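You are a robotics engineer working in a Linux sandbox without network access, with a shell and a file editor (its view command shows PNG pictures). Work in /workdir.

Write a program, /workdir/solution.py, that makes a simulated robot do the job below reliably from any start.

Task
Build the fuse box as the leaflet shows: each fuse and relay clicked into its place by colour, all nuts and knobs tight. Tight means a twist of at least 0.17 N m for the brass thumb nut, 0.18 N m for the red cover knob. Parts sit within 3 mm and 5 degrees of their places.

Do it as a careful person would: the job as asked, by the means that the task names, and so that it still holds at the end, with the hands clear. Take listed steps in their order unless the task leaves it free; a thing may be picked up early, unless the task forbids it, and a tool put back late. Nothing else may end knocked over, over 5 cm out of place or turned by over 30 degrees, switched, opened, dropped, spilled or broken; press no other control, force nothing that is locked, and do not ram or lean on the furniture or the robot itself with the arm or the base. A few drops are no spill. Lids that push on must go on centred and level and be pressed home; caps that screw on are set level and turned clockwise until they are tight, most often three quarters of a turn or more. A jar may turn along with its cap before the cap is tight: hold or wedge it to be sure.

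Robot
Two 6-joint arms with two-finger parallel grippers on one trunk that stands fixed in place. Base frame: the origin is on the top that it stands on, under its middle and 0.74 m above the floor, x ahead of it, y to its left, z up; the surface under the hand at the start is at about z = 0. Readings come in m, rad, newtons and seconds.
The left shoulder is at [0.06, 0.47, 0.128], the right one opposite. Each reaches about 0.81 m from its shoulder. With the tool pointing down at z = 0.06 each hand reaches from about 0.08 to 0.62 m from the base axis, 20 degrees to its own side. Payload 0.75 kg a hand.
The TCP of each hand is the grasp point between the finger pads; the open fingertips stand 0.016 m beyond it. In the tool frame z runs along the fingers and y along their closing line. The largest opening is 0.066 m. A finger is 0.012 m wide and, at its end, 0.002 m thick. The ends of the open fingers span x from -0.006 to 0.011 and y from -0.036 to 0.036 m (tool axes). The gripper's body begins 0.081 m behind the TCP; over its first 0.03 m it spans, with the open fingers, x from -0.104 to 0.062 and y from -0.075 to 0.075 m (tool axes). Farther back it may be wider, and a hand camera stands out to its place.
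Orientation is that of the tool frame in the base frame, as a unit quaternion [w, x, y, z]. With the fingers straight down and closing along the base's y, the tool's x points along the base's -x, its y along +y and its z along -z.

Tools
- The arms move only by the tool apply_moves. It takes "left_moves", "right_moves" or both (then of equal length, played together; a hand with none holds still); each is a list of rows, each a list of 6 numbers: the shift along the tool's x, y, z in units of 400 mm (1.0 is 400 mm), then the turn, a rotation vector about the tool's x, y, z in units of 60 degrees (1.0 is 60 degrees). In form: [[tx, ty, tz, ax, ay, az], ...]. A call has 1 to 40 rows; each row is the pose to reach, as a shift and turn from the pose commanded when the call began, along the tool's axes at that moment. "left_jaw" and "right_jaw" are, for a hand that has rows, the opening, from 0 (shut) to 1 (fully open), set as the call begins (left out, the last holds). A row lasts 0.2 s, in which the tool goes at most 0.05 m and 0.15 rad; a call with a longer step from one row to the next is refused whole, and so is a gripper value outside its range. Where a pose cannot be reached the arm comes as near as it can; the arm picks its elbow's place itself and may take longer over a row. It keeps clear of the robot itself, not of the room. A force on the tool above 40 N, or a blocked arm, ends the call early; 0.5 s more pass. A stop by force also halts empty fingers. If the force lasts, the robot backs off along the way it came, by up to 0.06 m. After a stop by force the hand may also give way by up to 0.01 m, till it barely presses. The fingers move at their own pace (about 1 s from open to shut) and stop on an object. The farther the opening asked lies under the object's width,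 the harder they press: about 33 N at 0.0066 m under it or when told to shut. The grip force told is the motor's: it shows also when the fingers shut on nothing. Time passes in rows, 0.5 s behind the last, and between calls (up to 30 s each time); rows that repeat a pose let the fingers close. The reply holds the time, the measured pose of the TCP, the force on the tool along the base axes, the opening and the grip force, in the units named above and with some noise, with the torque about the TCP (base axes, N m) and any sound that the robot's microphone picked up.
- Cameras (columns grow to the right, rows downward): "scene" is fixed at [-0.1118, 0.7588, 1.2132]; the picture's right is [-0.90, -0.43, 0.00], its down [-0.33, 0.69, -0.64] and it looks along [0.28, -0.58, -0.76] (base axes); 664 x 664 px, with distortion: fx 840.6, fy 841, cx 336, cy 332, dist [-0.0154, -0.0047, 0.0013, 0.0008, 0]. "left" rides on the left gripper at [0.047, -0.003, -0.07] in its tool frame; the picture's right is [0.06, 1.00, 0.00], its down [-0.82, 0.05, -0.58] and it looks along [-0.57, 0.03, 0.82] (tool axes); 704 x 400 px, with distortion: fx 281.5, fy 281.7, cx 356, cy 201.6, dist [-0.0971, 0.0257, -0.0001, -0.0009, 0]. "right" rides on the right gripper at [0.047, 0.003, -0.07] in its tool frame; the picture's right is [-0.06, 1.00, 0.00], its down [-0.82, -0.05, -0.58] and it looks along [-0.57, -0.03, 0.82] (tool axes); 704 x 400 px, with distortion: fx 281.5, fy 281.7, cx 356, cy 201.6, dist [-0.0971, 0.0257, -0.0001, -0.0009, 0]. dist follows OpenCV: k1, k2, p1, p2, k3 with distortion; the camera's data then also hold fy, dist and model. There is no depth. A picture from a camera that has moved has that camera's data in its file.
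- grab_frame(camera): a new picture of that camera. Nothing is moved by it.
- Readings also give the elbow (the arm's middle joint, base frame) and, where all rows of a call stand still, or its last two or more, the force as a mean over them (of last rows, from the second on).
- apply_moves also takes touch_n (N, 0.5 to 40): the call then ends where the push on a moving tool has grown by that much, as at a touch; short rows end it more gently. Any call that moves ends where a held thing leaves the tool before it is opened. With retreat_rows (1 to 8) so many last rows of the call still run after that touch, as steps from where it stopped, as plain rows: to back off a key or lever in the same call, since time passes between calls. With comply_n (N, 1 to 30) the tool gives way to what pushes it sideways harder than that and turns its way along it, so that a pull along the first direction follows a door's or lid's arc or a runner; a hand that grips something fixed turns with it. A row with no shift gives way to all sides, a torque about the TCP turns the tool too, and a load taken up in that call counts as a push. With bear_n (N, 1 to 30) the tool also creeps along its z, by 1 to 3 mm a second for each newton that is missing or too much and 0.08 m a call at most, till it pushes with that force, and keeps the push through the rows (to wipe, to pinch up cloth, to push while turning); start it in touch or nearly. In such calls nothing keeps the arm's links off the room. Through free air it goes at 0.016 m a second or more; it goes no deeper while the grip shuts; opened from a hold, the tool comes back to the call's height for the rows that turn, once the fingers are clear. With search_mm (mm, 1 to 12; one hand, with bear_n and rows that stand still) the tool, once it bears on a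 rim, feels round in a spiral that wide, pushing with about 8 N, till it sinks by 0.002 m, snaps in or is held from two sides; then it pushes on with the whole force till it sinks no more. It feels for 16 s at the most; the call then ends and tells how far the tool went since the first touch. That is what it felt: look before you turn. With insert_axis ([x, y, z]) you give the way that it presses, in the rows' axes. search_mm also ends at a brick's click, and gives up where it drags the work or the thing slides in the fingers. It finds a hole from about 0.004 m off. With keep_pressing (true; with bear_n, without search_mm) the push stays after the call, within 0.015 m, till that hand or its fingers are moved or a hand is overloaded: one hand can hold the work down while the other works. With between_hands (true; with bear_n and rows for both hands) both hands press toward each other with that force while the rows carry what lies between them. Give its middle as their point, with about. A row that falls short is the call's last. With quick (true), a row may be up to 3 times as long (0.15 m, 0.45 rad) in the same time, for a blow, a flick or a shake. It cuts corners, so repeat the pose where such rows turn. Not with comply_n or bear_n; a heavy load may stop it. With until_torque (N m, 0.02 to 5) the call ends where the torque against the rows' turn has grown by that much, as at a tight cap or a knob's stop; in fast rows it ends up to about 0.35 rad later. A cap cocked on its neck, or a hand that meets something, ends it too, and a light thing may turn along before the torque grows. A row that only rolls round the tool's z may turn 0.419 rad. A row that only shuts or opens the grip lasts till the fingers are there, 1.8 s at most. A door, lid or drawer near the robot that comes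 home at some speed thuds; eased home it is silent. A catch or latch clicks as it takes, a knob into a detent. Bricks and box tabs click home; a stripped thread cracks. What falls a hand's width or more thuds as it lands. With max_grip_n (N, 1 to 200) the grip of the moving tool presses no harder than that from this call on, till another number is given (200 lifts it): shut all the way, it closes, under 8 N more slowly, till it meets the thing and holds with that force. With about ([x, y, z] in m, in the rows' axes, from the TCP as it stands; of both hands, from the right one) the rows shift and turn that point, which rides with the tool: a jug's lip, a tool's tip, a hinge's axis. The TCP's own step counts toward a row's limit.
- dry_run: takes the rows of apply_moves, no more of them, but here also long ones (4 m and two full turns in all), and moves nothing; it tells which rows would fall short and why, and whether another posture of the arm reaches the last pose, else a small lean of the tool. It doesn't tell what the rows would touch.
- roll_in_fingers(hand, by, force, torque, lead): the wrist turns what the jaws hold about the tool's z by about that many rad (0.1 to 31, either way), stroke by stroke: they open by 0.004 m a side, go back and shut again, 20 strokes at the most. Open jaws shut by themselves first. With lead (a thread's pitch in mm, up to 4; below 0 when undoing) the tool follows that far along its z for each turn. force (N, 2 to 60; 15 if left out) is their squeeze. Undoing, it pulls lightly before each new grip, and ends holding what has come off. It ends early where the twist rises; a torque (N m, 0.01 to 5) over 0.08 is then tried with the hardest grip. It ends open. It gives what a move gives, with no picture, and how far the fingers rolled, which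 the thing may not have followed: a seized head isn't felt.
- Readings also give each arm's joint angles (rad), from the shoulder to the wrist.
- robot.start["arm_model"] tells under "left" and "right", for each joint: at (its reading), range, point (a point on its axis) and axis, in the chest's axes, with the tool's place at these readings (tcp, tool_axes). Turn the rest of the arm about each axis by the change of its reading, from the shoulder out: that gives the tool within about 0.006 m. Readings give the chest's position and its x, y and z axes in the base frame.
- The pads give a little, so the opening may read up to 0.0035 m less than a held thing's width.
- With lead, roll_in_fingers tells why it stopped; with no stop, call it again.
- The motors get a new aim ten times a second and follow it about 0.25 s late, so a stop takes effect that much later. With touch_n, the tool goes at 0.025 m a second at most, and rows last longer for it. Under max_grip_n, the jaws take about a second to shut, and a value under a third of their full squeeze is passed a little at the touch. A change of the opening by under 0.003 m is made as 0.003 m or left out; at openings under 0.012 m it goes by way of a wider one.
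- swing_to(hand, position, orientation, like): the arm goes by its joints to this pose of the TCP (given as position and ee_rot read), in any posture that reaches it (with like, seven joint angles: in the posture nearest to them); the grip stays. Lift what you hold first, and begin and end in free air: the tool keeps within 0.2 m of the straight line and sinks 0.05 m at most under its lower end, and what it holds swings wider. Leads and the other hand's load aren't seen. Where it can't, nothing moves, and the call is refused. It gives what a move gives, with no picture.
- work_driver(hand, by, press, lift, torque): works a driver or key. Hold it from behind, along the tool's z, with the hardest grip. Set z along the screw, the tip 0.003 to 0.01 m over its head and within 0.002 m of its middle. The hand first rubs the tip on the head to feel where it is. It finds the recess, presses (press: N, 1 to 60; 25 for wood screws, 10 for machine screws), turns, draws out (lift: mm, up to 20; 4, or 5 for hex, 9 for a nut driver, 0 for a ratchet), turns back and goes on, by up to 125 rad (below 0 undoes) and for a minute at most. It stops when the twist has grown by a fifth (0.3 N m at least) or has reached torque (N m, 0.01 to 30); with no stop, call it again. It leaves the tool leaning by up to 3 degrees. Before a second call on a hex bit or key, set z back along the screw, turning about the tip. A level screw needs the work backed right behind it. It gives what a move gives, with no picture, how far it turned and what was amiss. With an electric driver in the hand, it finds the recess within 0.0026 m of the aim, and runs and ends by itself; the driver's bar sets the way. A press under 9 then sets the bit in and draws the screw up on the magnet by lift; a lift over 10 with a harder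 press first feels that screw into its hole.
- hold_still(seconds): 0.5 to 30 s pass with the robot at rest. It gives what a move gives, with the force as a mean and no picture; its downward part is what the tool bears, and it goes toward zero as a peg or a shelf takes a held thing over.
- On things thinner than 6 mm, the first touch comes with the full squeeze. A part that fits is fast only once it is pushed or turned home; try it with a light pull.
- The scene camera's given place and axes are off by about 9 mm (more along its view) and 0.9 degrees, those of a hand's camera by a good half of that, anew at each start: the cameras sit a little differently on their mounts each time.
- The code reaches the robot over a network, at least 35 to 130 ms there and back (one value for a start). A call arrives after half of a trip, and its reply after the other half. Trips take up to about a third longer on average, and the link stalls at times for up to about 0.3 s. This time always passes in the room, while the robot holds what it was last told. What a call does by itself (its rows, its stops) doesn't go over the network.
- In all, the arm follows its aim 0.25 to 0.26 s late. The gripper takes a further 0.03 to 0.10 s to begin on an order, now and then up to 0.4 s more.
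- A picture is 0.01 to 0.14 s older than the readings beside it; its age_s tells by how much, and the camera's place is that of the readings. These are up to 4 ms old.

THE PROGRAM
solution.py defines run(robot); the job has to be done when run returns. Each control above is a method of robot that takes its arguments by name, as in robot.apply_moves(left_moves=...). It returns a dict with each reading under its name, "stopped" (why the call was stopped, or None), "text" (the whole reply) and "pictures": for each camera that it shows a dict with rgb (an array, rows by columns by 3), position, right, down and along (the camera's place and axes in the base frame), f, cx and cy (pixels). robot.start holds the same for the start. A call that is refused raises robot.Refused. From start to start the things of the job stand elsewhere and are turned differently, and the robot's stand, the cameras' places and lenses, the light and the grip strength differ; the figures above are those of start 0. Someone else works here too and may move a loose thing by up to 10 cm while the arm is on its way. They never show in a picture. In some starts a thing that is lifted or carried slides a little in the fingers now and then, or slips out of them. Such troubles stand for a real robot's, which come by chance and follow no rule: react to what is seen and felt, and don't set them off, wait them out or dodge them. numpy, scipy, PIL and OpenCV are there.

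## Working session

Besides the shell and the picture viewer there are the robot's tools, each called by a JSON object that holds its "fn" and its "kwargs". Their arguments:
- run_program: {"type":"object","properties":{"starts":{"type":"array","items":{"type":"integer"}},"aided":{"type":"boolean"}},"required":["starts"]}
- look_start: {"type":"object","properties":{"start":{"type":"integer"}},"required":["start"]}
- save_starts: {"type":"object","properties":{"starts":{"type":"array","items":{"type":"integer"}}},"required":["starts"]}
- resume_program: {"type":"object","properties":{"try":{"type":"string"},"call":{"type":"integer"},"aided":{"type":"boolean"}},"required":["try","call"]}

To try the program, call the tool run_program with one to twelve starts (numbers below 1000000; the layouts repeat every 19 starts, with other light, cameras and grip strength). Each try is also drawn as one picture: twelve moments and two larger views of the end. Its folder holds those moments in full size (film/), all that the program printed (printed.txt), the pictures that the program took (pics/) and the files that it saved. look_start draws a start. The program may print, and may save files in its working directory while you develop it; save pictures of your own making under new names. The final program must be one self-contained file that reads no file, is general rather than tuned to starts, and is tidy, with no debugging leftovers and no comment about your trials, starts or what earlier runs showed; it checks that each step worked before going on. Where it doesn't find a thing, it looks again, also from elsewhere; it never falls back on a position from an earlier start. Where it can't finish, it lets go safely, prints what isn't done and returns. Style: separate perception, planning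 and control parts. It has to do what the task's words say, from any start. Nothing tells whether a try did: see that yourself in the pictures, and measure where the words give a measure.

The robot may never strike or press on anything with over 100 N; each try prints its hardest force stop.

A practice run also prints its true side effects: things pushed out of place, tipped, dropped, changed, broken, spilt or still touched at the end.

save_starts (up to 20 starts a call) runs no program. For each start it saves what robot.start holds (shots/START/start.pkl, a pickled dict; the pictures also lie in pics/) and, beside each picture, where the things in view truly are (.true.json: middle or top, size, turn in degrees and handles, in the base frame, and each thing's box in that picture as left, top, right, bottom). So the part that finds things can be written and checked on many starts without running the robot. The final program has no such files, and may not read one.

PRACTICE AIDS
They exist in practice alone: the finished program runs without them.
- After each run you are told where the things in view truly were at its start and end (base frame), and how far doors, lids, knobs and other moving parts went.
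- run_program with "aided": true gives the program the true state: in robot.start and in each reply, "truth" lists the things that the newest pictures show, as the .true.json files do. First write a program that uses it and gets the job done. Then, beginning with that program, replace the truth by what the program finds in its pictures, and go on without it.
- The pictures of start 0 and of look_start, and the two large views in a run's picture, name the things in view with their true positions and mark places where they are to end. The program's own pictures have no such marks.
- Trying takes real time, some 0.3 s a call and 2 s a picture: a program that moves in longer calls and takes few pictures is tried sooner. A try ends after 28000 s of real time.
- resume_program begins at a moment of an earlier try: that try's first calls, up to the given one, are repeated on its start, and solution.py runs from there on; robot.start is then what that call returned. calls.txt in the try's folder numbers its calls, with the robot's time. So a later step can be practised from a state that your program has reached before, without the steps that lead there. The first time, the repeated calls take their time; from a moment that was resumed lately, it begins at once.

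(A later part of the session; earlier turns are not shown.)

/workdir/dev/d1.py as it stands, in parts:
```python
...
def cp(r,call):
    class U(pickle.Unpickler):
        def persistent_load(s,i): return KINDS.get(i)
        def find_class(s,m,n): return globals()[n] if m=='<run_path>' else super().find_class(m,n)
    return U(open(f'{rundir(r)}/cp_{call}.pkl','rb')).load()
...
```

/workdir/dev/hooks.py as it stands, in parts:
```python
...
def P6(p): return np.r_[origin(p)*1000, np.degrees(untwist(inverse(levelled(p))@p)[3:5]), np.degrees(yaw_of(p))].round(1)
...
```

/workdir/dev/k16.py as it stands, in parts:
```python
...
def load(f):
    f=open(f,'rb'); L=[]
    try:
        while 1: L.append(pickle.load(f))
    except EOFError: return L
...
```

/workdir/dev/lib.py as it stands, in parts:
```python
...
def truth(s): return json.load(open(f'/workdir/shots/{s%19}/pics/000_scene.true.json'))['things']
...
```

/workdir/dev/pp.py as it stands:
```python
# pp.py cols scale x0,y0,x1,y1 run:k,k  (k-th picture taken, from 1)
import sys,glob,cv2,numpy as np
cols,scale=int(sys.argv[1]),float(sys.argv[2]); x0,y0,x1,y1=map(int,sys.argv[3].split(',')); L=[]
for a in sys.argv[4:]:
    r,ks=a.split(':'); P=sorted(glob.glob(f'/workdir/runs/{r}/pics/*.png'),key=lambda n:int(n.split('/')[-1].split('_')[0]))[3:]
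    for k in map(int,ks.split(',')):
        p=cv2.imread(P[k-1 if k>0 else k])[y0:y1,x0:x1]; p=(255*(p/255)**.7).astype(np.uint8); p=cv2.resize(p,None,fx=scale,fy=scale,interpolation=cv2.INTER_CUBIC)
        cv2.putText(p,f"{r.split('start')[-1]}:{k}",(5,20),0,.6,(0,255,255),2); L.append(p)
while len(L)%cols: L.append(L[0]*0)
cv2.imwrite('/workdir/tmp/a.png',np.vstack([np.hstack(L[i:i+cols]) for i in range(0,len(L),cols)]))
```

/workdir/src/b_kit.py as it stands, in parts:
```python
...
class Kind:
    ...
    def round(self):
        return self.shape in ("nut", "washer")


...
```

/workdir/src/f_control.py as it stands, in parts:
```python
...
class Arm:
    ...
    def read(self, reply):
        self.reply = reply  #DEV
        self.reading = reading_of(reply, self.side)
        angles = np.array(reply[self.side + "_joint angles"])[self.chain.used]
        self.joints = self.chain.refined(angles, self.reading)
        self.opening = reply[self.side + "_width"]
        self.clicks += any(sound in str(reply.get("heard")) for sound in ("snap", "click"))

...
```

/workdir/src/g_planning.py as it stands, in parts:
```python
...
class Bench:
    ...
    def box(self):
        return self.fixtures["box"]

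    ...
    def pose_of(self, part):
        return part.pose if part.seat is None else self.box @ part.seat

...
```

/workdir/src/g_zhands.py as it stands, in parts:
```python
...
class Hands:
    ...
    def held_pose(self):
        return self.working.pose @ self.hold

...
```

```bash
cd /workdir; cat src/h_survey.py; cat src/b_kit.py
```

```text
# ======================================================================================
# The job: looking round
# ======================================================================================

FULL_TURN = np.arange(0, 360, 3) * DEG
HALF_TURN = FULL_TURN[:60]
UNSURE_SCALES = 0.92, 0.96, 1, 1.04, 1.08  # while the camera's height is not yet known well
LANDMARKS = {"box": box_model, "rack": rack_model, "tray": tray_model, "cover": model_of(COVER)}


def find_landmark(view, name, scales=(1.0,)):
    """The best fit of a large thing anywhere below the camera."""
    middle, span = carry(view.hand, -0.04 * X) * [1, 1, 0], 0.24
    if name == "box":
        guesses = propose_box(view, middle, span, FULL_TURN, scales)
    elif name == "cover":
        guesses = propose_cover(view, middle, span, HALF_TURN, scales)
    else:
        size = RACK_SIZE if name == "rack" else TRAY_SIZE
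        guesses = [guess @ turn(Z, angle) for angle in (0, np.pi)
                   for guess in propose_plate(view, size, middle, span, HALF_TURN, scales)]
    return best_fit([view], LANDMARKS[name], guesses, spread_of(3, 6, 2.5, 2))


def find_fallen_cover(views, middle):
    """The best fit of the cover, which may lie askew on other things."""
    guesses = [guess @ turn(Y, tip * DEG) for view in views for tip in (-12, 0, 12)
               for guess in propose_cover(view, middle, 0.2, HALF_TURN, (1, 1.07, 1.14, 1.21))]
    rough = best_fit(views, LANDMARKS["cover"], guesses, spread_of(6, 8, 8, 3))
    return fit_model(views, LANDMARKS["cover"], rough.pose, spread_of(3, 4, 4, 2))


def is_sure(fit):
    return fit.share > 0.7 and fit.matched > 85


class Lookout:
    """Finds the things of the job with the hands' cameras and keeps the arms calibrated."""

    def __init__(self, bench, hands):
        self.bench, self.hands = bench, hands
        self.sightings, self.places, self.overviews = [], {}, []

    def find_camera(self, arm):
        """Finds how a camera truly sits on its hand, from its fingers against several grounds."""
        views, home = [], self.hands.home(arm)
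        for index in range(9):
            aside = shift(-0.015 * index, -0.04 * index * home[1, 3], -0.04)
            self.hands.travel(arm, aside @ home, WIDEST / (1 + index % 2))
            views.append(arm.look())
            mount = find_mount(views, arm.mount) if len(views) > 2 else None
            if mount is not None:
                note(arm.side, 'mount', untwist(inverse(arm.mount) @ mount) * 1000, origin(mount) * 1000)  #DEV
                arm.mount = mount
                return
        raise Setback(f"the {arm.side} camera does not show its fingers")

    def view_of(self, arm, point, heading, distance, lean=0.0):
        """Goes to where the camera sees a point, and takes a picture."""
        hand = viewpoint(arm, point, heading, distance, lean)
        solids = self.bench.solids(self.hands.part)
        while clearance(carry(hand, gripper_points(WIDEST)), solids) < 6 * MM:
            hand = shift(z=10 * MM) @ hand
        with suppress(OutOfReach):
            self.hands.travel(arm, hand)
        return arm.look()

    def record(self, arm, view, name, fit):
        """Adds a sighting of a large thing, calibrates the arms anew and updates all places."""
        pose = alike(fit.pose, yaw_of(self.bench.box)) if name in ("cover", "tray") else fit.pose
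        doubt = spread_of(0.5, 3, 0.6, 0.3) if name == "tray" else spread_of(0.2, 0.2, 0.06, 0.06)
        self.sightings.append(Sighting(arm.chain, view.joints, name, inverse(view.hand) @ pose,
                                       fit.covariance + np.diag(doubt ** 2)))
        before, self.places = self.places, calibrate(self.sightings)
        for part in self.bench.parts:
            under = "cover" if part.kind is COVER else "rack"
            part.pose = self.places[under] @ inverse(before[under]) @ part.pose
        self.bench.fixtures = {key: self.places[key] for key in FIXTURES if key in self.places}
        note('sight', arm.side, name, P6(fit.pose), round(fit.matched), round(fit.share, 2), 'chi', calibrate.last.std().round(2))  #DEV

    def seek(self, arm, name, distances):
        """Looks over the arm's half of the table until the thing is seen."""
        side = np.sign(arm.chain.shoulder[1])
        for x, y in product((0.27, 0.37, 0.17), distances):
            view = self.view_of(arm, np.array([x, side * y, 0]), -side * np.pi / 2, 0.29, 0.35)
            fit = find_landmark(view, name, UNSURE_SCALES)
            if is_sure(fit):
                return self.record(arm, view, name, fit)
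            note('not seen', name, P6(fit.pose), round(fit.matched), round(fit.share, 2))  #DEV
        raise Setback(f"the {name} was not found")

    def circle_round(self, arm, name, stances):
        """Views a large thing from several sides, which also calibrates the arm."""
        views, side = [], np.sign(arm.chain.shoulder[1])
        for heading, lean, distance in stances:
            place = self.places[name]
            view = self.view_of(arm, origin(place), -side * heading * DEG, distance, lean * DEG)
            fit = fit_model([view], LANDMARKS[name], place, spread_of(4, 4, 1.5, 1.5))
            if not is_sure(fit):
                fit = find_landmark(view, name, UNSURE_SCALES)
            if is_sure(fit):
                self.record(arm, view, name, fit)
            else: note('missed', name, P6(fit.pose), round(fit.matched), round(fit.share, 2))  #DEV
            views.append(view)
        for view in views:
            arm.orient(view)
        self.overviews += views
        return views

    def survey_right(self):
        """Finds the box and the rack, and which colour stands in each slot."""
        arm = self.hands.right
        self.find_camera(arm)
        self.seek(arm, "box", (0.13, 0.25, 0.02))
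        self.circle_round(arm, "box", ((170, 10, 0.24), (90, 0, 0.22),
                                       (20, 25, 0.24), (-40, 0, 0.24)))
        self.seek(arm, "rack", (0.42, 0.3, 0.55))
        views = self.circle_round(arm, "rack", ((0, 20, 0.26), (-60, 10, 0.22), (90, 0, 0.2)))
        for family in (FUSES, RELAYS):
            kinds = [step.kind for step in STEPS if step.kind in family.values()]
            poses = slots_for(kinds[0], self.bench.rack)
            self.bench.parts += map(Part, sort_by_colour(views, poses, kinds), poses)
        note([p.kind.name for p in self.bench.parts])  #DEV

    def survey_left(self):
        """Finds the cover, the tray and the parts on it."""
        arm = self.hands.left
        self.find_camera(arm)
        self.circle_round(arm, "box", ((90, 10, 0.27), (130, 0, 0.23), (50, 0, 0.23)))
        self.seek(arm, "cover", (0.2, 0.32, 0.08))
        self.circle_round(arm, "cover", ((170, 15, 0.25), (-50, 0, 0.25)))
        self.bench.parts.append(Part(COVER, self.places["cover"]))
        self.seek(arm, "tray", (0.2, 0.32, 0.08))
        views = self.circle_round(arm, "tray", ((-60, 0, 0.23), (0, 20, 0.25),
                                                (150, 10, 0.22), (90, 20, 0.21)))
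        for kind, count in ((MAIN_FUSE, 1), (KNOB, 2), (NUT, 2), (WASHER, 2)):
            for pose in self.discover(views, kind, origin(self.bench.tray))[:count]:
                self.bench.parts.append(Part(kind, pose))
                note(kind.name, P6(pose))  #DEV

    def survey(self):
        """Finds all things of the job, and the leaflet that stands behind them."""
        self.survey_right()
        self.survey_left()
        stand, self.overviews = find_leaflet(self.overviews), []
        if stand is not None:
            note('leaflet', P6(stand))  #DEV
            self.hands.left.shunned = self.hands.right.shunned = TRUNK + [LEAFLET.moved(stand)]

    def discover(self, views, kind, middle, astray=None, least=25):
        """Poses of the parts of a kind near a point, other than the known ones; best first."""
        bench = self.bench
        solids = [solid for solid in bench.solids(astray) if solid.size is not PEG_SIZE]
        solids += self.hands.right.shunned
        known = [solid for part in bench.parts if part is not astray and part.kind is not COVER
                 for solid in solids_of(part.kind, bench.pose_of(part))]

        def is_possible(point):
            return (np.hypot(*(point - middle)[:2]) < 0.16 and point[2] < 0.095
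                    and clearance([point], known) > MM and clearance([point], solids) > -7 * MM)

        def merit(fit):
            slots = (alike(slot, yaw_of(fit.pose)) for slot in slots_for(kind, bench.rack))
            is_racked = any(steps_for(slot, fit.pose, 2.5 * MM, 4 * DEG) < 1 for slot in slots)
            odds = 1.3 if is_racked else plausibility(kind, fit.pose, solids)
            return fit.score * fit.share * odds

        fits = [fit for guesses in propose_parts(views, kind, middle, bench.floor_at, is_possible)
                for fit in fits_any_way_up(views, kind, guesses)]
        fits += [fit_at_rest(views, kind, fit.pose, bench.floor_at(carry(fit.pose, kind.middle)))
                 for fit in fits]
        if kind is WASHER:
            fits += [fit_model(views, model_of(kind), guess, spread_of(2, 0.6, 2, 6))
                     for guess in washers_at_pegs(bench.tray) if is_possible(origin(guess))]
        found = []
        for fit in sorted(fits, key=merit, reverse=True):
            if (merit(fit) > least and is_possible(carry(fit.pose, kind.middle))
                    and has_its_colour(views, kind, fit.pose)):
                is_flipped = kind is WASHER and fit.pose[2, 2] < 0
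                pose = fit.pose @ shift(z=kind.height) @ turn(X, np.pi) if is_flipped else fit.pose
                found.append(levelled(pose) if is_upright(pose, 7 * DEG) else pose)
                known.append(Solid(fit.pose @ shift(z=-3 * MM), kind.size + 6 * MM * Z, kind.round))
                note('   discovered', kind.name, carry(fit.pose, kind.middle) * 1000, fit.pose[2, :3], round(fit.matched), round(fit.share, 2), round(merit(fit)))  #DEV
        self.fits = [(merit(fit), fit) for fit in sorted(fits, key=merit, reverse=True)][:30]  #DEV
        return found

    def nearest_arm(self, point):
        return min(self.hands.arms, key=lambda arm: np.linalg.norm(point - arm.chain.shoulder))

    def look_over(self, arm, spot):
        """Looks at the table round a spot, in case the cover has been moved there."""
        heading = heading_of(arm.pose)
        for cover in self.bench.loose(COVER):
            if apart(cover.pose, frame(spot)) > 0.35:
                return
            beyond = carry(level(*spot[:2], 0, heading), 0.04 * X)
            fit = find_landmark(self.view_of(arm, beyond, heading, 0.25, 10 * DEG), "cover")
            note('  look over', P6(fit.pose), round(fit.matched), round(fit.share, 2))  #DEV
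            if fit.share > 0.7 and fit.matched > 55 and apart(fit.pose, cover.pose) > 10 * MM:
                cover.pose = self.places["cover"] = levelled(fit.pose, 0)

    def views_round(self, spot, swivels, distance, lean):
        arm = self.nearest_arm(spot)
        return [self.view_of(arm, spot, arm.chain.bearing(spot) + swivel * DEG, distance, lean)
                for swivel in swivels]

    def candidates(self, part, middle):
        """Poses of a missing part near a point, as they show from close by."""
        if part.kind is COVER:
            fit = find_fallen_cover(self.views_round(middle, (-50, 50), 0.275, 12 * DEG), middle)
            note('   cover?', P6(fit.pose), round(fit.matched), round(fit.share, 2))  #DEV
            if is_sure(fit):
                yield fit.pose
            return
        views = self.views_round(middle, (-100, 0, 100), 0.22, 10 * DEG)
        for pose in self.discover(views, part.kind, middle, part, least=4)[:2]:
            spot = carry(pose, part.kind.middle)
            closer = self.views_round(spot, (110, 0, -110), 0.16, 0)
            yield from self.discover(closer, part.kind, spot, part)

    def search(self, part):
        """Looks for a part round where it was last, and then all over the table."""
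        for middle in search_spots(origin(part.pose), self.hands.right.shunned + PEDESTALS):
            with suppress(Setback):
                for pose in self.candidates(part, middle):
                    part.pose, part.astray, part.passed = pose, False, False
                    return
        raise Setback(f"the {part.kind.name} was not found")

    def locate(self, arm, part, grip):
        """Takes a close look at a loose part from near a grip, and updates its pose."""
        kind, heading, upright = part.kind, heading_of(grip), is_upright(part.pose, 6 * DEG)
        if upright:
            stances = [(heading, 0)]
            spread = spread_of(2, 0.4 if kind.shape in ("block", "washer") else 1.2, 0.3, 2)
        else:
            stances = [(heading + 60 * DEG, 0), (heading, 0.7 * lean_of(grip))]
            spread = spread_of(2, 2, 3, 3)
        top, distance = carry(part.pose, kind.height * Z), 0.19 if kind is COVER else 0.135
        views = [self.view_of(arm, top, way, distance, lean + 10 * DEG) for way, lean in stances]
        guesses = [frame(offset) @ part.pose for offset in (np.zeros(3), *4 * MM * spokes(5))]
        fit = best_fit(views, model_of(kind, upright), guesses, spread)
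        note('locate', kind.name, P6(fit.pose), gap(part.pose, fit.pose)[:3] * 1000, round(fit.matched), round(fit.share, 2))  #DEV
        shows_faintly = kind.base or (kind.shape == "block" and upright)
        if fit.share < (0.3 if shows_faintly else 0.5) or fit.matched < 17:
            part.astray = True
            raise Setback(f"the {kind.name} is not where it was")
        part.pose = fit.pose

    def see_hold(self, view):
        """Updates how the held part sits in the fingers."""
        kind = self.hands.part.kind
        if kind is COVER:
            view.hide_glare()
        fit = fit_held(view, kind, self.hands.hold)
        note('  hold', P6(inverse(view.hand @ self.hands.hold) @ fit.pose), round(fit.matched), round(fit.share, 2))  #DEV
        if fit.share < (0.2 if kind is WASHER else 0.35):  # bare metal mirrors the dark gripper
            self.hands.part.astray = True
            raise Setback("it does not show in the fingers")
        self.hands.hold = inverse(view.hand) @ fit.pose

    def assembly(self, view):
        """The model of the box as far as it is built, for one picture."""
        hands, to_box = self.hands, inverse(self.bench.box)
        mounted = [(part.kind, part.seat) for part in self.bench.parts if part.seat is not None]
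        held = [(hands.part.kind, to_box @ view.hand @ hands.hold)] if hands.part else []
        if any(kind is COVER for kind, _ in mounted + held):
            view.hide_glare()
        return assembly_model(mounted, held)

    def see_box(self, view):
        """Updates the box's pose from a close picture; tells whether it showed."""
        fit = fit_model([view], self.assembly(view), levelled(self.bench.box, 0),
                        spread_of(1.8, 0.5, 0.45, 0.6))
        note('  box', P6(fit.pose), P6(inverse(self.bench.box) @ fit.pose)[[0, 1, 5]], round(fit.matched), round(fit.share, 2))  #DEV
        if fit.share > 0.45 and fit.matched > 20:
            self.bench.fixtures["box"] = fit.pose
            return True
        return False

    def see_pillar(self, view):
        """Shifts the box's pose so that it is most exact at the post under the hand."""
        fit = fit_model([view], pillar_model, self.bench.box, spread_of(1.2, 0.01, 0.001, 0.001))
        note('  pillar', P6(inverse(self.bench.box) @ fit.pose)[:2], round(fit.share, 2))  #DEV
        if fit.share > 0.75:
            self.bench.fixtures["box"] = between(self.bench.box, fit.pose, 0.75)

    def find_box(self, arm):
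        """Looks for the box from farther off."""
        middle = origin(self.bench.box)
        for swivel in (0, 50, -50):
            heading = arm.chain.bearing(middle) + swivel * DEG
            view = self.view_of(arm, middle, heading, 0.29, 15 * DEG)
            guesses = [self.bench.box, *propose_box(view, middle, 0.15, FULL_TURN, [1.0])]
            fit = best_fit([view], self.assembly(view), guesses, spread_of(4, 1, 0.4, 2))
            note('  find box', P6(fit.pose), round(fit.matched), round(fit.share, 2))  #DEV
            if fit.share > 0.45 and fit.score > 45:
                self.bench.fixtures["box"] = fit.pose
                return
        raise Setback("the box was not found")

    def see_on_box(self, arm, kind, seats):
        """Near which of these poses in the box's frame a part shows best; None if it does not."""
        best, view, spread = Fit(None), arm.look(), spread_of(0.6, 1, 1, 1)
        for swivel in (60, -120, None):
            if not self.see_box(view):
                self.find_box(arm)
            poses = [self.bench.box @ seat for seat in seats]
            fits = [fit_model([view], model_of(kind), pose, spread) for pose in poses]
            fit = max(fits, key=lambda fit: fit.share + 0.12 * (fit is fits[0]))
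            note('  seated?', kind.name, P6(inverse(self.bench.box @ seats[0]) @ fit.pose), round(fit.matched), [round(f.share, 2) for f in fits])  #DEV
            if fit.share > max(best.share, 0.5):
                best = replace(fit, pose=inverse(self.bench.box) @ fit.pose)
            if best.share > 0.68 or swivel is None:
                return best.pose
            heading = heading_of(arm.pose) + swivel * DEG
            view = self.view_of(arm, origin(poses[0]), heading, 0.16 + kind.span)


# ======================================================================================
# The kit, the leaflet and the gripper
# ======================================================================================


def mm(*lengths):
    return np.array(lengths) * MM


@dataclass(eq=False)
class Kind:
    """A sort of part. Its frame lies in the middle of its underside; it is gripped along y."""
    name: str
    shape: str
    size: np.ndarray  # of the body
    grip_depth: float  # of the fingertips under the top
    hue: tuple = None  # and how far it strays, in degrees; None for white and grey
    bore: float = 0.0
    pitch: float = 0.0  # of the thread
    thread: float = 0.0  # the height over the seat at which the thread takes
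    bevel: float = 0.0
    span: float = 0.0  # from the middle to each of two holes
    hub: float = 0.0  # the width of a nut's narrower foot
    base: float = 0.0  # the height of a black plate under the coloured body
    blades: tuple = ()  # x, y and width of each

    @property
    def height(self):
        return self.size[2]

    @property
    def middle(self):
        return self.height / 2 * Z

    @property
    def round(self):
        return self.shape in ("nut", "washer")


FUSES = {colour: Kind(colour + " fuse", "block", mm(9, 29, 22), 11 * MM, hue, bevel=0.55 * MM,
                      blades=mm((0, -8, 8), (0, 8, 8)))
         for colour, hue in (("red", (0, 11)), ("orange", (26, 11)),
                             ("yellow", (53, 12)), ("green", (136, 25)))}
RELAYS = {colour: Kind(colour + " relay", "block", mm(22, 28, 26), 13 * MM, hue, bevel=1.25 * MM,
                       base=2.7 * MM, blades=mm(*product((-6, 6), (-6.7, 6.7), [6.5])))
          for colour, hue in (("blue", (222, 8)), ("grey", None), ("white", None))}
MAIN_FUSE = Kind("main fuse", "strap", mm(24, 19, 16), 12 * MM, (277, 22), 9.2 * MM,
                 bevel=1.4 * MM, span=25.4 * MM)
WASHER = Kind("washer", "washer", mm(19, 19, 2.4), 2.4 * MM, None, 9 * MM)
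NUT = Kind("brass nut", "nut", mm(22, 22, 14), 6 * MM, (48, 13), 8.3 * MM,
           pitch=1.25 * MM, thread=7.4 * MM, hub=16 * MM)
KNOB = Kind("red knob", "nut", mm(25, 25, 14), 9 * MM, (0, 13), 6.3 * MM,
            pitch=1.0 * MM, thread=6 * MM, hub=14 * MM)
COVER = Kind("cover", "cover", mm(60, 14, 53), 11 * MM, None, 8 * MM,  # sized as its handle
             bevel=1.1 * MM, span=110 * MM)

BLADES = 11 * MM  # stand out under a fuse or relay
HUB = 4 * MM  # the height of the foot of a nut or knob
STRAP_SIZE, STRAP_FOOT = mm(70, 17, 1.6), 5 * MM  # the main fuse's copper strap
LID_SIZE, HANDLE_SIZE, GASKET_SIZE = mm(248, 116, 35), mm(60, 14, 18), mm(245.5, 113.3, 2)

# The box's frame lies on the table under its middle: x towards the studs, y towards the cable.
BOX_SIZE = mm(248, 116, 30)
BOX_TOP = BOX_SIZE[2]
FUSE_SOCKETS = [mm(-77 + 15 * index, -24.4) for index in range(8)]
RELAY_SOCKETS = [mm(-72.5 + 32 * index, 25.6) for index in range(4)]
FUSE_MARK, RELAY_MARK = mm(11.22, 31.25), mm(24.25, 30.25)
STUDS, STUD_SIZE = [mm(71, -25.4), mm(71, 25.4)], mm(8, 8, 55)
POSTS, POST_SIZE, PILLAR_SIZE = [mm(-110, 0), mm(110, 0)], mm(6, 6, 79), mm(10, 10, 62)

# The rack and the tray lie with their x to the robot's right.
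RACK_SIZE = mm(250, 139.5, 16)
FUSE_SLOTS = [mm(-98 + 28 * index, -35, 16) for index in range(8)]
RELAY_SLOTS = [mm(-87 + 58 * index, 35, 16) for index in range(4)]
TRAY_SIZE = mm(259.5, 84, 6)
PEGS = [mm(45, -22, 15), mm(45, 22, 15)]  # their shoulders carry the washers
PEG_SIZE = mm(12, 12, 20)

FIXTURES = {
    "box": [Solid(shift(), BOX_SIZE), Solid(shift(*mm(-20, 92)), mm(46, 68, 34)),
            *(Solid(shift(*stud), STUD_SIZE, True) for stud in STUDS),
            *(Solid(shift(*post), POST_SIZE, True) for post in POSTS),
            *(Solid(shift(*post), PILLAR_SIZE, True) for post in POSTS)],
    "rack": [Solid(shift(), RACK_SIZE)],
    "tray": [Solid(shift(), TRAY_SIZE), *(Solid(shift(*peg[:2]), PEG_SIZE, True) for peg in PEGS)]}
POLE = Solid(shift(), mm(60, 60, 900), True)
TRUNK = [POLE, Solid(shift(), mm(110, 110, 80), True)]
PEDESTALS = [Solid(shift(*mm(60, side * 470)), size, True)
             for side in (-1, 1) for size in (mm(230, 230, 20), mm(130, 130, 90))]
FOOT_ZONE = 133 * MM  # the robot keeps each hand so far from the middle of its pedestal

# The leaflet's frame lies in the middle of its lower edge, with x away from the reader.
LEAFLET_FACE, LEAFLET_WIDTH = turn(Y, 28 * DEG), 425 * MM
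LEAFLET = Solid(LEAFLET_FACE @ shift(0.1), np.array([0.2, LEAFLET_WIDTH + 0.03, 0.33]))
FAR_SIDE = Solid(shift(0.45, -0.2) @ LEAFLET.pose, mm(200, 600, 330))  # shunned till it is seen

# A finger's outline in the tool's frame; y counts from its pad.
FINGER_BACK = mm([17.45, 21.45, -29], [8.43, 1.97, 16])
FINGER_END = mm([8.14, -0.09, 16], [-1.28, -0.14, 16])
FINGER_FRONT = mm([-1.28, -0.14, 16], [-23.68, 6.13, -45])
FINGERTIP = mm(3, 0, 16)
PINCH = mm(3, 0, 12)  # about which a loosely held part turns
ROLL_TIP = mm(0.7, 0, 16)  # nuts are held there, next to the axis that the wrist rolls about
WIDEST = 66 * MM


def solids_of(kind, pose):
    """The solids that a part takes up, its body first."""
    if kind is COVER:
        return [Solid(pose, LID_SIZE), Solid(pose @ shift(z=LID_SIZE[2]), HANDLE_SIZE)]
    solids = [Solid(pose, kind.size, kind.round)]
    if kind is MAIN_FUSE:
        solids.append(Solid(pose @ shift(z=STRAP_FOOT), STRAP_SIZE))
    if kind.shape == "block":
        solids.append(Solid(pose @ shift(z=-BLADES), np.r_[kind.size[:2] - 7 * MM, BLADES]))
    return solids


def points_of(kind, pose):
    return np.vstack([solid.points() for solid in solids_of(kind, pose)])


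def gripper_points(opening):
    """Points on the gripper's outside, in the tool's frame."""
    fingers = [(x, side * (opening / MM / 2 + y), 16 - rise)
               for rise in (0, 6, 14, 24, 36, 50, 70) for side in (-1, 1)
               for x in np.linspace(-5 - 0.3 * rise, 10 + 0.17 * rise, 3 + rise // 14)
               for y in (0, 2 + 0.43 * rise)]
    rail = product((-35, 0, 35), np.linspace(-75, 75, 8), [-81])
    housing = [(x, y, z) for x, z in ((-60, -95), (-82, -95), (-104, -95), (-122, -125))
               for y in (-25, 0, 25)]
    camera = product((38, 50, 64), (-15, 0, 15), [-60])
    return mm(*fingers, *rail, *housing, *camera)


@dataclass(eq=False)
class Step:
    """One part's way into the box, in the box's frame."""
    kind: Kind
    number: int
    seat: np.ndarray
    entry: float  # the height over the seat at which the part meets its slots, stud or post
    facings: tuple  # the hand's possible headings in degrees, best first

    def __str__(self):
        return f"part {self.number} ({self.kind.name})"


def leaflet():
    """The steps in the leaflet's order; relays and fuses go along the box's x."""
    relays = [RELAYS[colour] for colour in ("grey", "blue", "blue", "white")]
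    fuses = [FUSES[colour] for colour in
             ("red", "yellow", "green", "orange", "yellow", "red", "orange", "green")]
    rows = [(MAIN_FUSE, np.mean(STUDS, 0), 32.6, 17.4, (90, -90)),
            *((WASHER, stud, 39.2, 15.8, (90, -90)) for stud in STUDS),
            *((NUT, stud, 41.6, 13.4, (180, 90)) for stud in STUDS),
            *((kind, socket, 24.5, 11, (180,))
              for kind, socket in zip(relays + fuses, RELAY_SOCKETS + FUSE_SOCKETS)),
            (COVER, (0, 0), 30, 17, (0, 180)),
            (KNOB, POSTS[0], 65, 14, (0, 45, 80)),
            (KNOB, POSTS[1], 65, 14, (180, 135, 100))]
    return [Step(kind, number, np.r_[place, height * MM], entry * MM, facings)
            for number, (kind, place, height, entry, facings) in enumerate(rows, 1)]


STEPS = leaflet()
```

```bash
cd /workdir; grep -n "STEP" runs/028_start218/log.txt | tail -3; awk '/STEP.*cover/{f=1} f' runs/028_start218/log.txt | cut -c1-220 | head -70; cat dev/k16.py; cat dev/d1.py
```

```text
364:[662|p98|1339s] STEP part 16 (orange fuse) right 0.0 180.0
378:[686|p100|1381s] STEP part 17 (green fuse) right 0.0 180.0
392:[711|p102|1425s] STEP part 18 (cover) left -12.000000000000002 0.0
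[711|p102|1425s] STEP part 18 (cover) left -12.000000000000002 0.0
[714|p103|1434s] locate cover [208.9 240.   -0.1  -0.1   0.   95.8] [-0.81 -4.   -0.14] 107 0.72
[714|p103|1434s]   room 121.1
[717|p103|1440s]     settled 0 [ 0.13 -1.17  0.78] [ 0.    0.    0.    0.   -1.01  0.    0.    0.    0.    0.    1.01  0.  ]
[719|p103|1443s]   grasp cover tips [-0.27 -0.83  0.04] w 0.0134 32.9
[722|p104|1449s]   hold [-2.   0.6 -0.5  0.5 -1.1  0. ] 45 0.74
[722|p104|1449s]   box [205.3 -86.3  -0.1  -0.1   0.  -83.7] [-1.2  0.5 -0.2] 272 0.79
[727|p104|1457s]     runaway [-0.03 -3.18  6.36  0.17 -5.66 -0.09]
[731|p104|1462s]     runaway [ 0.03  3.07 -6.03 -0.18  5.5   0.08]
[733|p104|1464s]     runaway [-0.15  4.59 -8.78 -0.11  8.07  0.52]
[735|p104|1467s]     settled 7 [ 0.09 -1.05  7.31] [ 0.   -3.    0.    0.   -1.58  0.    0.    3.    0.    0.    1.58  0.  ]
[736|p104|1468s]     dipped [ 4.3  0.2 30.   0.  -0.8 -0.1] [2.9, -10.8, 12.7]
[737|p104|1469s]    miss [ 4.6 -0.  30.   0.  -0.8 -0.1] [-0.2, 2.3, -0.4]
[738|p104|1474s]    < apply_moves stopped in row 17 (left hand): the force on the tool passed its limit at 40 N (the readings are from after the stop); the commanded pose is now the measured one {}
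[739|p104|1474s] SETBACK part 18 (cover) stopped in row 17 (left hand): the force on the tool passed its limit at 40 N (the readings are from after the stop); the commanded pose is now the measured one
[739|p104|1474s] CHECKPOINT 739 setback
[743|p105|1481s]   find box [ 221.7 -195.9    0.5    0.    -0.   -75.8] 65 0.26
[745|p106|1490s]   find box [ 285.5 -133.3    0.6    0.1   -0.3  -24.4] 78 0.17
[747|p107|1502s]   find box [ 313.6 -103.2    0.6    0.     0.2  164.6] 81 0.15
[749|p108|1509s]    slid? [-4.  -0.8  4.9 -0.9  0.7  0.4] 26 0.45 0.33
[749|p108|1509s]   hold [-0.   0.1  0.8  0.   1.2 -0.3] 18 0.33
[749|p108|1509s] SETBACK part 18 (cover) it does not show in the fingers
[749|p108|1509s] CHECKPOINT 749 setback
[753|p109|1521s]   find box [ 245.2 -214.9   -0.1   -0.1    0.   -79.1] 110 0.4
[755|p110|1530s]   find box [ 289.8 -132.     0.6   -0.2   -0.2  -23.1] 71 0.15
[757|p111|1541s]   find box [124.5  46.8  -0.1  -0.   -0.  -14.7] 106 0.14
[758|p111|1548s]    < apply_moves stopped in row 16 (left hand): the force on the tool passed its limit at 41 N (the readings are from after the stop); the commanded pose is now the measured one {}
[759|p111|1549s] SETBACK part 18 (cover) stopped in row 16 (left hand): the force on the tool passed its limit at 41 N (the readings are from after the stop); the commanded pose is now the measured one
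[759|p111|1549s] CHECKPOINT 759 setback
[763|p112|1556s]   find box [ 79.5 -32.5  -0.1   0.    0.  113.6] 87 0.19
[765|p113|1564s]   find box [ 285.2 -133.9    1.2    0.2   -0.4  -24.9] 81 0.17
[767|p114|1576s]   find box [146.   43.6  -0.1   0.    0.  -23.6] 89 0.12
[768|p114|1584s]    < apply_moves stopped in row 16 (left hand): the force on the tool passed its limit at 48 N (the readings are from after the stop); the commanded pose is now the measured one {}
[769|p114|1585s] SETBACK part 18 (cover) stopped in row 16 (left hand): the force on the tool passed its limit at 48 N (the readings are from after the stop); the commanded pose is now the measured one
[769|p114|1585s] CHECKPOINT 769 setback
[773|p115|1591s]   find box [108.8 -34.5  -0.1   0.   -0.   30.3] 60 0.12
[775|p116|1600s]   find box [273.8  57.4   0.4  -0.1   0.2 -33.6] 63 0.13
[777|p117|1612s]   find box [269.8 -92.9   0.2   0.   -0.  166.8] 55 0.15
[778|p117|1619s]    < apply_moves stopped in row 16 (left hand): the force on the tool passed its limit at 44 N (the readings are from after the stop); the commanded pose is now the measured one {}
[779|p117|1620s] SETBACK part 18 (cover) stopped in row 16 (left hand): the force on the tool passed its limit at 44 N (the readings are from after the stop); the commanded pose is now the measured one
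[779|p117|1620s] CHECKPOINT 779 setback
[783|p118|1626s]   find box [ 203.8 -135.6    0.    -0.1    0.   117.3] 72 0.33
[785|p119|1635s]   find box [ 290.9 -136.4    0.4   -0.2   -0.2  -24.4] 66 0.14
[787|p120|1647s]   find box [148.   41.8  -0.2   0.    0.  -23.9] 89 0.12
[788|p120|1654s]    < apply_moves stopped in row 17 (left hand): the force on the tool passed its limit at 48 N (the readings are from after the stop); the commanded pose is now the measured one {}
[789|p120|1655s] SETBACK part 18 (cover) stopped in row 17 (left hand): the force on the tool passed its limit at 48 N (the readings are from after the stop); the commanded pose is now the measured one
[789|p120|1655s] CHECKPOINT 789 setback
[793|p121|1662s]   find box [ 227.  -130.4   -0.3   -0.     0.   100.5] 69 0.3
[795|p122|1671s]   find box [ 290.8 -133.4    0.4    0.2    0.1  -24.5] 82 0.17
[797|p123|1682s]   find box [124.   52.7   0.2   0.    0.  -17.7] 94 0.12
[798|p123|1690s]    < apply_moves stopped in row 17 (left hand): the force on the tool passed its limit at 48 N (the readings are from after the stop); the commanded pose is now the measured one {}
[799|p123|1691s] SETBACK part 18 (cover) stopped in row 17 (left hand): the force on the tool passed its limit at 48 N (the readings are from after the stop); the commanded pose is now the measured one
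[799|p123|1691s] CHECKPOINT 799 setback
[803|p124|1697s]   find box [ 238.5 -215.8    0.     0.     0.   -67.2] 96 0.3
[805|p125|1706s]   find box [ 293.1 -135.2    0.6    0.1    0.1  -24.5] 80 0.17
[807|p126|1718s]   find box [125.6  52.1   0.3  -0.    0.  -17. ] 99 0.13
[808|p126|1725s]    < apply_moves stopped in row 16 (left hand): the force on the tool passed its limit at 51 N (the readings are from after the stop); the commanded pose is now the measured one {}
[809|p126|1726s] SETBACK part 18 (cover) stopped in row 16 (left hand): the force on the tool passed its limit at 51 N (the readings are from after the stop); the commanded pose is now the measured one
[809|p126|1726s] CHECKPOINT 809 setback
[813|p127|1732s]   find box [130.8 -66.5  -0.2  -0.   -0.  -68.7] 71 0.14
[815|p128|1741s]   find box [ 294.  -137.1   -0.2    0.2    0.1  -24.8] 76 0.16
[817|p129|1753s]   find box [312.2 -60.   -0.2   0.1  -0.1 171. ] 89 0.16
[817|p129|1753s] STOPPED gave up on part 18 (cover)
[818|p129|1760s]    < apply_moves stopped in row 16 (left hand): the force on the tool passed its limit at 49 N (the readings are from after the stop); the commanded pose is now the measured one {}
[820|p129|1765s]    < apply_moves stopped in row 16 (left hand): the force on the tool passed its limit at 40 N (the readings are from after the stop); the commanded pose is now the measured one {}
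[822|p129|1770s] END
exec(open('/workdir/dev/d1.py').read())
def load(f):
    f=open(f,'rb'); L=[]
    try:
        while 1: L.append(pickle.load(f))
    except EOFError: return L
if __name__=='__main__':
  r=sys.argv[1]; a,b=map(int,sys.argv[2:4]); E=[]
  for m in load(f'/workdir/runs/{r}/nudges.pkl'):
    if a<=m['call']<=b: E.append((m['call'],'nudge',m['before'].round(2),'ask',(m['change']*1000).round(1),'got',((m['got']-m['before'])*1000).round(1)))
  for m in load(f'/workdir/runs/{r}/moves.pkl'):
    if a<=m['call']<=b: E.append((m['call'],'move',m['start'].round(2),m['goal'].round(2),(m['miss']*1000).round(1),m['n']))
  for e in sorted(E,key=lambda e:e[0]): print(re.sub(' +',' ',' '.join(map(str,e))))
exec(open('/workdir/dev/lib.py').read())
import io,re,types,os
note=lambda *a:None
KINDS={k.name:k for k in [*FUSES.values(), *RELAYS.values(), MAIN_FUSE, WASHER, NUT, KNOB, COVER]}
def cp(r,call):
    class U(pickle.Unpickler):
        def persistent_load(s,i): return KINDS.get(i)
        def find_class(s,m,n): return globals()[n] if m=='<run_path>' else super().find_class(m,n)
    return U(open(f'{rundir(r)}/cp_{call}.pkl','rb')).load()
def cps(r,name=''): return [(int(re.match(r'\[(\d+)\|p(\d+)',l).group(1)),int(re.match(r'\[(\d+)\|p(\d+)',l).group(2))) for l in open(rundir(r)+'/log.txt') if 'CHECKPOINT' in l and name in l]
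Arm.shunned=TRUNK+[FAR_SIDE]
```

```bash
cd /workdir/dev; python3 k16.py 028_start218 711 740; cat > /tmp/q1.py <<'EOF'
exec(open('/workdir/dev/d1.py').read())
f=cp('028_start218',739)
print(type(f))
h=f.hands; arm=h.working
print(arm.side, arm.joints.round(3), P6(arm.pose) if 'P6' in globals() else arm.pose)
print('box',f.bench.box[:3,3], 'held',h.held_pose[:3,3])
for p in f.bench.parts: print(p.kind.name, (f.bench.pose_of(p)[:3,3]*1000).round(1), p.fast)
EOF
python3 /tmp/q1.py; sed -n 715,745p ../runs/028_start218/calls.txt | cut -c1-250; ls ../runs/028_start218 ../runs/028_start218/film
```

```text
712 move [ 1.27 0.13 1.82 -0.07 1.19 -0.46] [ 0.1 0.08 1.61 -0.04 1.8 0.06] [-1.7 -1.2 -0.2 -0.5 1.4 1.1] 18
713 move [0.07 0.08 1.61 0.03 1.83 0.16] [ 1.01 -0.21 2.06 -0.07 1.49 -0.36] [-0.9 0. 0.8 3.4 4.2 -0. ] 16
715 move [ 1.01 -0.21 2.05 -0.07 1.5 -0.36] [ 0.91 -0.25 2.37 0.14 0.87 -0.56] [-0.3 -1. 0.9 0.6 6.8 2.4] 7
717 move [ 0.91 -0.24 2.36 0.15 0.88 -0.56] [ 0.91 -0.2 2.41 0.16 0.8 -0.57] [ 0.2 -1.1 0.8 -2.2 1.4 1.3] 6
718 nudge [ 0.91 -0.2 2.4 0.16 0.8 -0.57] ask [ 0. 15.6 0. 0. 0. 0. ] got [ 0.1 16.4 -1.2 1.9 1.9 -0.2]
720 move [ 0.91 -0.18 2.4 0.16 0.8 -0.57] [ 0.91 -0.22 2.37 0.15 0.87 -0.56] [-0.3 0.6 -2.2 8.2 5.6 -0.6] 6
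721 move [ 0.91 -0.22 2.37 0.15 0.87 -0.56] [ 1.3 0.71 0.76 0.03 1.51 -0.07] [ 0.1 1.5 -3.3 8.5 0.1 -0.2] 17
724 move [ 1.3 0.71 0.77 0.03 1.5 -0.07] [ 1.3 0.74 0.84 0.04 1.42 -0.08] [ -0.1 -0.6 7.3 -15.1 0.1 -1.6] 7
725 nudge [ 1.3 0.72 0.84 0.05 1.42 -0.09] ask [ 0. 12.4 0. -0. 2.3 0. ] got [ 0.3 -0. -0. -1.1 -0. 0.2]
726 nudge [ 1.3 0.72 0.84 0.05 1.42 -0.09] ask [ 0. 12.4 0. -0. 2.3 0. ] got [ 0.1 0.5 -1.6 0. 1.9 0.1]
727 nudge [ 1.3 0.72 0.84 0.05 1.42 -0.09] ask [ 0. 12.7 0. -0. 2. 0. ] got [-0. -3.2 6.4 0.2 -5.7 -0.1]
729 nudge [ 1.3 0.72 0.85 0.05 1.41 -0.09] ask [ 0. 12.6 0. -0. 0. 0. ] got [-0.1 1.3 -2. -0. 0.5 -0. ]
730 nudge [ 1.3 0.72 0.85 0.05 1.41 -0.09] ask [ 0. 12.4 0. -0. 3.1 0. ] got [ 0. 2.7 -5.2 -0.2 5. 0.1]
731 nudge [ 1.3 0.73 0.84 0.05 1.42 -0.09] ask [ 0. 12.4 0. -0. 2.9 0. ] got [ 0. 3.1 -6. -0.2 5.5 0.1]
733 nudge [ 1.3 0.73 0.83 0.04 1.42 -0.09] ask [ 0. 12.4 0. -0. 2.6 0. ] got [-0.2 4.6 -8.8 -0.1 8.1 0.5]
735 nudge [ 1.3 0.73 0.83 0.04 1.43 -0.09] ask [ 0. 12.5 0. -0. 2.8 0. ] got [0. 0. 0. 0. 0. 0.]
736 nudge [ 1.3 0.73 0.83 0.04 1.43 -0.09] ask [ 0. 28.8 0. 0. 0. 0. ] got [ 0.4 6.4 -8.9 -0.2 -4.6 1.4]
737 nudge [ 1.3 0.74 0.82 0.04 1.43 -0.08] ask [0. 6. 0. 0. 0. 0.] got [ 0.5 2.4 -4.7 -0.3 2.9 0.3]
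740 move [ 0.91 -0.25 2.32 0.15 0.91 -0.55] [ 0.91 -0.27 2.29 0.15 0.96 -0.54] [-1.6 -0.1 -1.6 5.7 6.9 1.2] 4
<class '__main__.Fitter'>
left [ 0.91 -0.25  2.32  0.15  0.91 -0.55] [215.62 231.78  96.37   0.74 166.79 -82.7 ]
box [ 0.21 -0.09 -0.  ] held [0.22 0.23 0.04]
yellow fuse [174.2 -27.4  24.4] True
red fuse [172.5 -12.4  24.4] True
orange fuse [177.5 -57.2  24.4] True
yellow fuse [179.2 -72.1  24.4] True
green fuse [175.8 -42.3  24.4] True
red fuse [180.8 -87.   24.4] True
orange fuse [ 182.5 -101.9   24.4] True
green fuse [ 184.1 -116.8   24.4] True
blue relay [226.3 -43.2  24.4] True
white relay [ 233.3 -106.8   24.4] True
grey relay [222.7 -11.4  24.4] True
blue relay [229.8 -75.   24.4] True
cover [208.9 240.   -0.1] False
main fuse [ 213.1 -156.8   32.5] False
red knob [365.6 321.8   6.4] False
red knob [370.9 377.2   6.4] False
brass nut [ 187.9 -159.6   41.5] True
brass nut [ 238.4 -154.    41.5] True
washer [ 187.9 -159.6   39.1] False
washer [ 238.4 -154.    39.1] False
715 1436.9 s apply_moves
716 1437.7 s swing_to
717 1439.9 s apply_moves
718 1441.2 s apply_moves
719 1442.6 s apply_moves
720 1444.8 s apply_moves
721 1449.4 s apply_moves
722 1449.4 s grab_frame
723 1450.9 s swing_to
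724 1453.3 s apply_moves
725 1454.6 s apply_moves
726 1456.0 s apply_moves
727 1457.4 s apply_moves
728 1458.2 s swing_to
729 1459.6 s apply_moves
730 1460.9 s apply_moves
731 1462.3 s apply_moves
732 1463.1 s swing_to
733 1464.5 s apply_moves
734 1465.3 s swing_to
735 1466.7 s apply_moves
736 1468.0 s apply_moves
737 1469.4 s apply_moves
738 1473.5 s apply_moves
739 1474.3 s swing_to
740 1476.1 s apply_moves
741 1476.9 s swing_to
742 1480.8 s apply_moves
743 1480.9 s grab_frame
744 1490.2 s apply_moves
745 1490.2 s grab_frame
../runs/028_start218:
calls.txt
cp_102.pkl
cp_144.pkl
cp_184.pkl
cp_204.pkl
cp_310.pkl
cp_425.pkl
cp_447.pkl
cp_472.pkl
cp_497.pkl
cp_517.pkl
cp_540.pkl
cp_56.pkl
cp_562.pkl
cp_586.pkl
cp_607.pkl
cp_637.pkl
cp_662.pkl
cp_686.pkl
cp_711.pkl
cp_739.pkl
cp_749.pkl
cp_759.pkl
cp_769.pkl
cp_779.pkl
cp_789.pkl
cp_799.pkl
cp_809.pkl
film
film.png
log.txt
moves.pkl
nudges.pkl
pics
printed.txt
solution.py
truth.pkl
views.pkl

../runs/028_start218/film:
00_0s.png
01_47s.png
02_94s.png
03_214s.png
04_295s.png
05_410s.png
06_584s.png
07_806s.png
08_1050s.png
09_1294s.png
10_1518s.png
11_1770s.png
```

```bash
cd /workdir/dev; cat > /tmp/q2.py <<'EOF'
exec(open('/workdir/dev/k16.py').read().split("if __name__")[0])
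T=load('/workdir/runs/028_start218/truth.pkl')
print(len(T), type(T[0]))
for t in T:
    c=t[0] if isinstance(t,tuple) else t.get('call')
    if 700<=c<=760:
        print(c)
        tr=t[1] if isinstance(t,tuple) else t['truth']
        print(str(tr)[:1500])
EOF
python3 /tmp/q2.py | cut -c1-1600 | head -20; cat hooks.py
```

```text
129 <class 'tuple'>
714
103
722
104
743
105
745
106
747
107
749
108
753
109
755
110
757
111
import sys, pickle, time, os, traceback
np.set_printoptions(precision=2, suppress=True, linewidth=200)
DEV = dict(log=None, calls=0, pics=0, views=[], moves=[], time=0)
def P6(p): return np.r_[origin(p)*1000, np.degrees(untwist(inverse(levelled(p))@p)[3:5]), np.degrees(yaw_of(p))].round(1)
def note(*a):
    if DEV['log'] is None: DEV['log'] = open('log.txt', 'w', buffering=1)
    print(f"[{DEV['calls']}|p{DEV['pics']}|{DEV['time']:.0f}s]", *a, file=DEV['log'])
def keep(arm, view):
    view.index = DEV['pics']
    with open('views.pkl', 'ab') as f: pickle.dump(dict(index=DEV['pics'], side=arm.side, joints=view.joints, opening=view.opening, hand=view.hand, pose=view.pose, mount=arm.mount, call=DEV['calls']), f)
def moved(arm, path, sense, goal, push):
    with open('moves.pkl', 'ab') as f: pickle.dump(dict(side=arm.side, start=path[0], goal=path[-1], sense=sense, got=arm.joints, miss=gap(goal, arm.pose), push=push, call=DEV['calls'], J=arm.chain.forward(path[-1])[1], n=len(path)), f)
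def nudged(arm, before, change):
    with open('nudges.pkl', 'ab') as f: pickle.dump(dict(side=arm.side, before=before, change=change, got=arm.joints, call=DEV['calls'], lag=arm.chain.lag(before), off=False, opening=arm.opening, J=arm.slopes(FINGERTIP)), f)
KNOWN = ('left', 'right', 'taken', 'chest', 'text', 'time', 'stopped', 'truth', 'pictures', 'stops so far', 'arm_model')
class Spy:
    def __init__(s, robot): s._r = robot; s.start = robot.start; s.Refused = robot.Refused; s.truth = robot.start.get('truth')
    def __getattr__(s, name):
        def call(**kw):
            try: r = getattr(s._r, name)(**kw)
            except s.Refused as e: note('REFUSED', name, e); raise
            DEV['calls'] += 1; DEV['time'] = r.get('time', DEV['time'])
            if r.get('pictures'): DEV['pics'] += 1
            if r.get('truth') and r.get('pictures'):
                s.truth = r['truth']
                with open('truth.pkl', 'ab') as f: pickle.dump((DEV['calls'], DEV['pics'], s.truth), f)
            extra = {k: v for k, v in r.items() if not k.startswith(KNOWN)}
            if extra or r.get('stopped'): note('   <', name, r.get('stopped'), extra)
            return r
        return call
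def _register():
    import types
    m = types.ModuleType(Bench.__module__); m.__dict__.update(globals()); sys.modules[Bench.__module__] = m
    return {k.name: k for k in [*FUSES.values(), *RELAYS.values(), MAIN_FUSE, WASHER, NUT, KNOB, COVER]}
def checkpoint(job, name):
    _register()
    class P(pickle.Pickler):
        def persistent_id(s, o): return o.name if isinstance(o, Kind) else 'robot' if isinstance(o, Spy) else 'Refused' if o is getattr(job, 'troubles', (0, 0))[1] and o != 0 else None
    with open(f"cp_{DEV['calls']}.pkl", 'wb') as f: P(f).dump(job)
    note('CHECKPOINT', DEV['calls'], name)
def restore(robot, data, call):
    import io, base64
    kinds = _register(); DEV['calls'] = call
    class U(pickle.Unpickler):
        def persistent_load(s, i): return robot.Refused if i == 'Refused' else kinds.get(i, robot)
    return U(io.BytesIO(base64.b64decode(data))).load()
```

View /workdir/runs/028_start218/film/10_1518s.png

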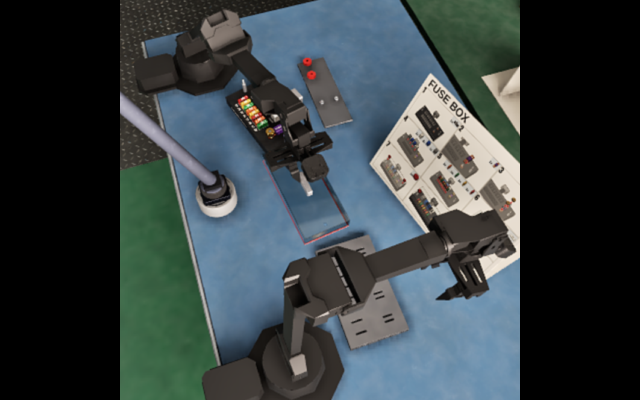

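```bash
cd /workdir/dev; cat > /tmp/q2.py <<'EOF'
exec(open('/workdir/dev/k16.py').read().split("if __name__")[0])
T=load('/workdir/runs/028_start218/truth.pkl')
for c,p,tr in T:
    if 685<=c<=750:
        print(c,p)
        for t in tr:
            if any(w in str(t.get('name',t)) for w in ('cover','box')): print('   ',{k:v for k,v in t.items() if k not in('box','picture')})
EOF
python3 /tmp/q2.py | cut -c1-400 | head -40; tail -5 ../runs/028_start218/printed.txt
```

```text
688 101
    {'name': 'fuse box body', 'centre': [0.237, -0.084, 0.039], 'size': [0.248, 0.184, 0.079], 'yaw': -83.0, 'tilt': 0, 'foot_top_z': [0.0, 0.079]}
    {'name': 'clear cover', 'centre': [0.208, 0.225, 0.026], 'size': [0.248, 0.116, 0.053], 'yaw': -84.0, 'tilt': 0, 'foot_top_z': [0.0, 0.053]}
698 102
    {'name': 'fuse box body', 'centre': [0.237, -0.084, 0.039], 'size': [0.248, 0.184, 0.079], 'yaw': -83.0, 'tilt': 0, 'foot_top_z': [0.0, 0.079]}
    {'name': 'clear cover', 'centre': [0.208, 0.225, 0.026], 'size': [0.248, 0.116, 0.053], 'yaw': -84.0, 'tilt': 0, 'foot_top_z': [0.0, 0.053]}
714 103
    {'name': 'fuse box body', 'centre': [0.237, -0.084, 0.039], 'size': [0.248, 0.184, 0.079], 'yaw': -83.0, 'tilt': 0, 'foot_top_z': [0.0, 0.079]}
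    {'name': 'clear cover', 'centre': [0.208, 0.225, 0.026], 'size': [0.248, 0.116, 0.053], 'yaw': -84.0, 'tilt': 0, 'foot_top_z': [0.0, 0.053]}
722 104
    {'name': 'fuse box body', 'centre': [0.237, -0.084, 0.039], 'size': [0.248, 0.184, 0.079], 'yaw': -83.0, 'tilt': 0, 'foot_top_z': [0.0, 0.079]}
    {'name': 'clear cover', 'centre': [0.205, -0.102, 0.119], 'size': [0.248, 0.116, 0.053], 'yaw': -83.0, 'tilt': 1, 'foot_top_z': [0.091, 0.146]}
743 105
    {'name': 'fuse box body', 'centre': [0.22, 0.215, 0.039], 'size': [0.248, 0.184, 0.079], 'yaw': -74.0, 'tilt': 0, 'foot_top_z': [0.0, 0.079]}
    {'name': 'clear cover', 'centre': [0.182, -0.026, 0.162], 'size': [0.248, 0.116, 0.053], 'yaw': -75.0, 'tilt': 19, 'foot_top_z': [0.096, 0.228]}
745 106
    {'name': 'fuse box body', 'centre': [0.22, 0.215, 0.039], 'size': [0.248, 0.184, 0.079], 'yaw': -74.0, 'tilt': 0, 'foot_top_z': [0.0, 0.079]}
    {'name': 'clear cover', 'centre': [0.118, -0.054, 0.145], 'size': [0.248, 0.116, 0.053], 'yaw': -25.0, 'tilt': 9, 'foot_top_z': [0.1, 0.191]}
747 107
    {'name': 'fuse box body', 'centre': [0.22, 0.215, 0.039], 'size': [0.248, 0.184, 0.079], 'yaw': -74.0, 'tilt': 0, 'foot_top_z': [0.0, 0.079]}
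    {'name': 'clear cover', 'centre': [0.235, -0.031, 0.163], 'size': [0.248, 0.116, 0.053], 'yaw': -125.0, 'tilt': 19, 'foot_top_z': [0.097, 0.228]}
749 108
    {'name': 'fuse box body', 'centre': [0.22, 0.215, 0.039], 'size': [0.248, 0.184, 0.079], 'yaw': -74.0, 'tilt': 0, 'foot_top_z': [0.0, 0.079]}
    {'name': 'clear cover', 'centre': [0.207, -0.105, 0.116], 'size': [0.248, 0.116, 0.053], 'yaw': -83.0, 'tilt': 4, 'foot_top_z': [0.079, 0.152]}
part 18 (cover): stopped in row 16 (left hand): the force on the tool passed its limit at 44 N (the readings are from after the stop); the commanded pose is now the measured one
part 18 (cover): stopped in row 17 (left hand): the force on the tool passed its limit at 48 N (the readings are from after the stop); the commanded pose is now the measured one
part 18 (cover): stopped in row 17 (left hand): the force on the tool passed its limit at 48 N (the readings are from after the stop); the commanded pose is now the measured one
part 18 (cover): stopped in row 16 (left hand): the force on the tool passed its limit at 51 N (the readings are from after the stop); the commanded pose is now the measured one
done 17 time 1770
```

```bash
cd /workdir; python3 dev/pp.py 1 1.8 0,0,704,400 028_start218:104
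```

```text
(no output)
```

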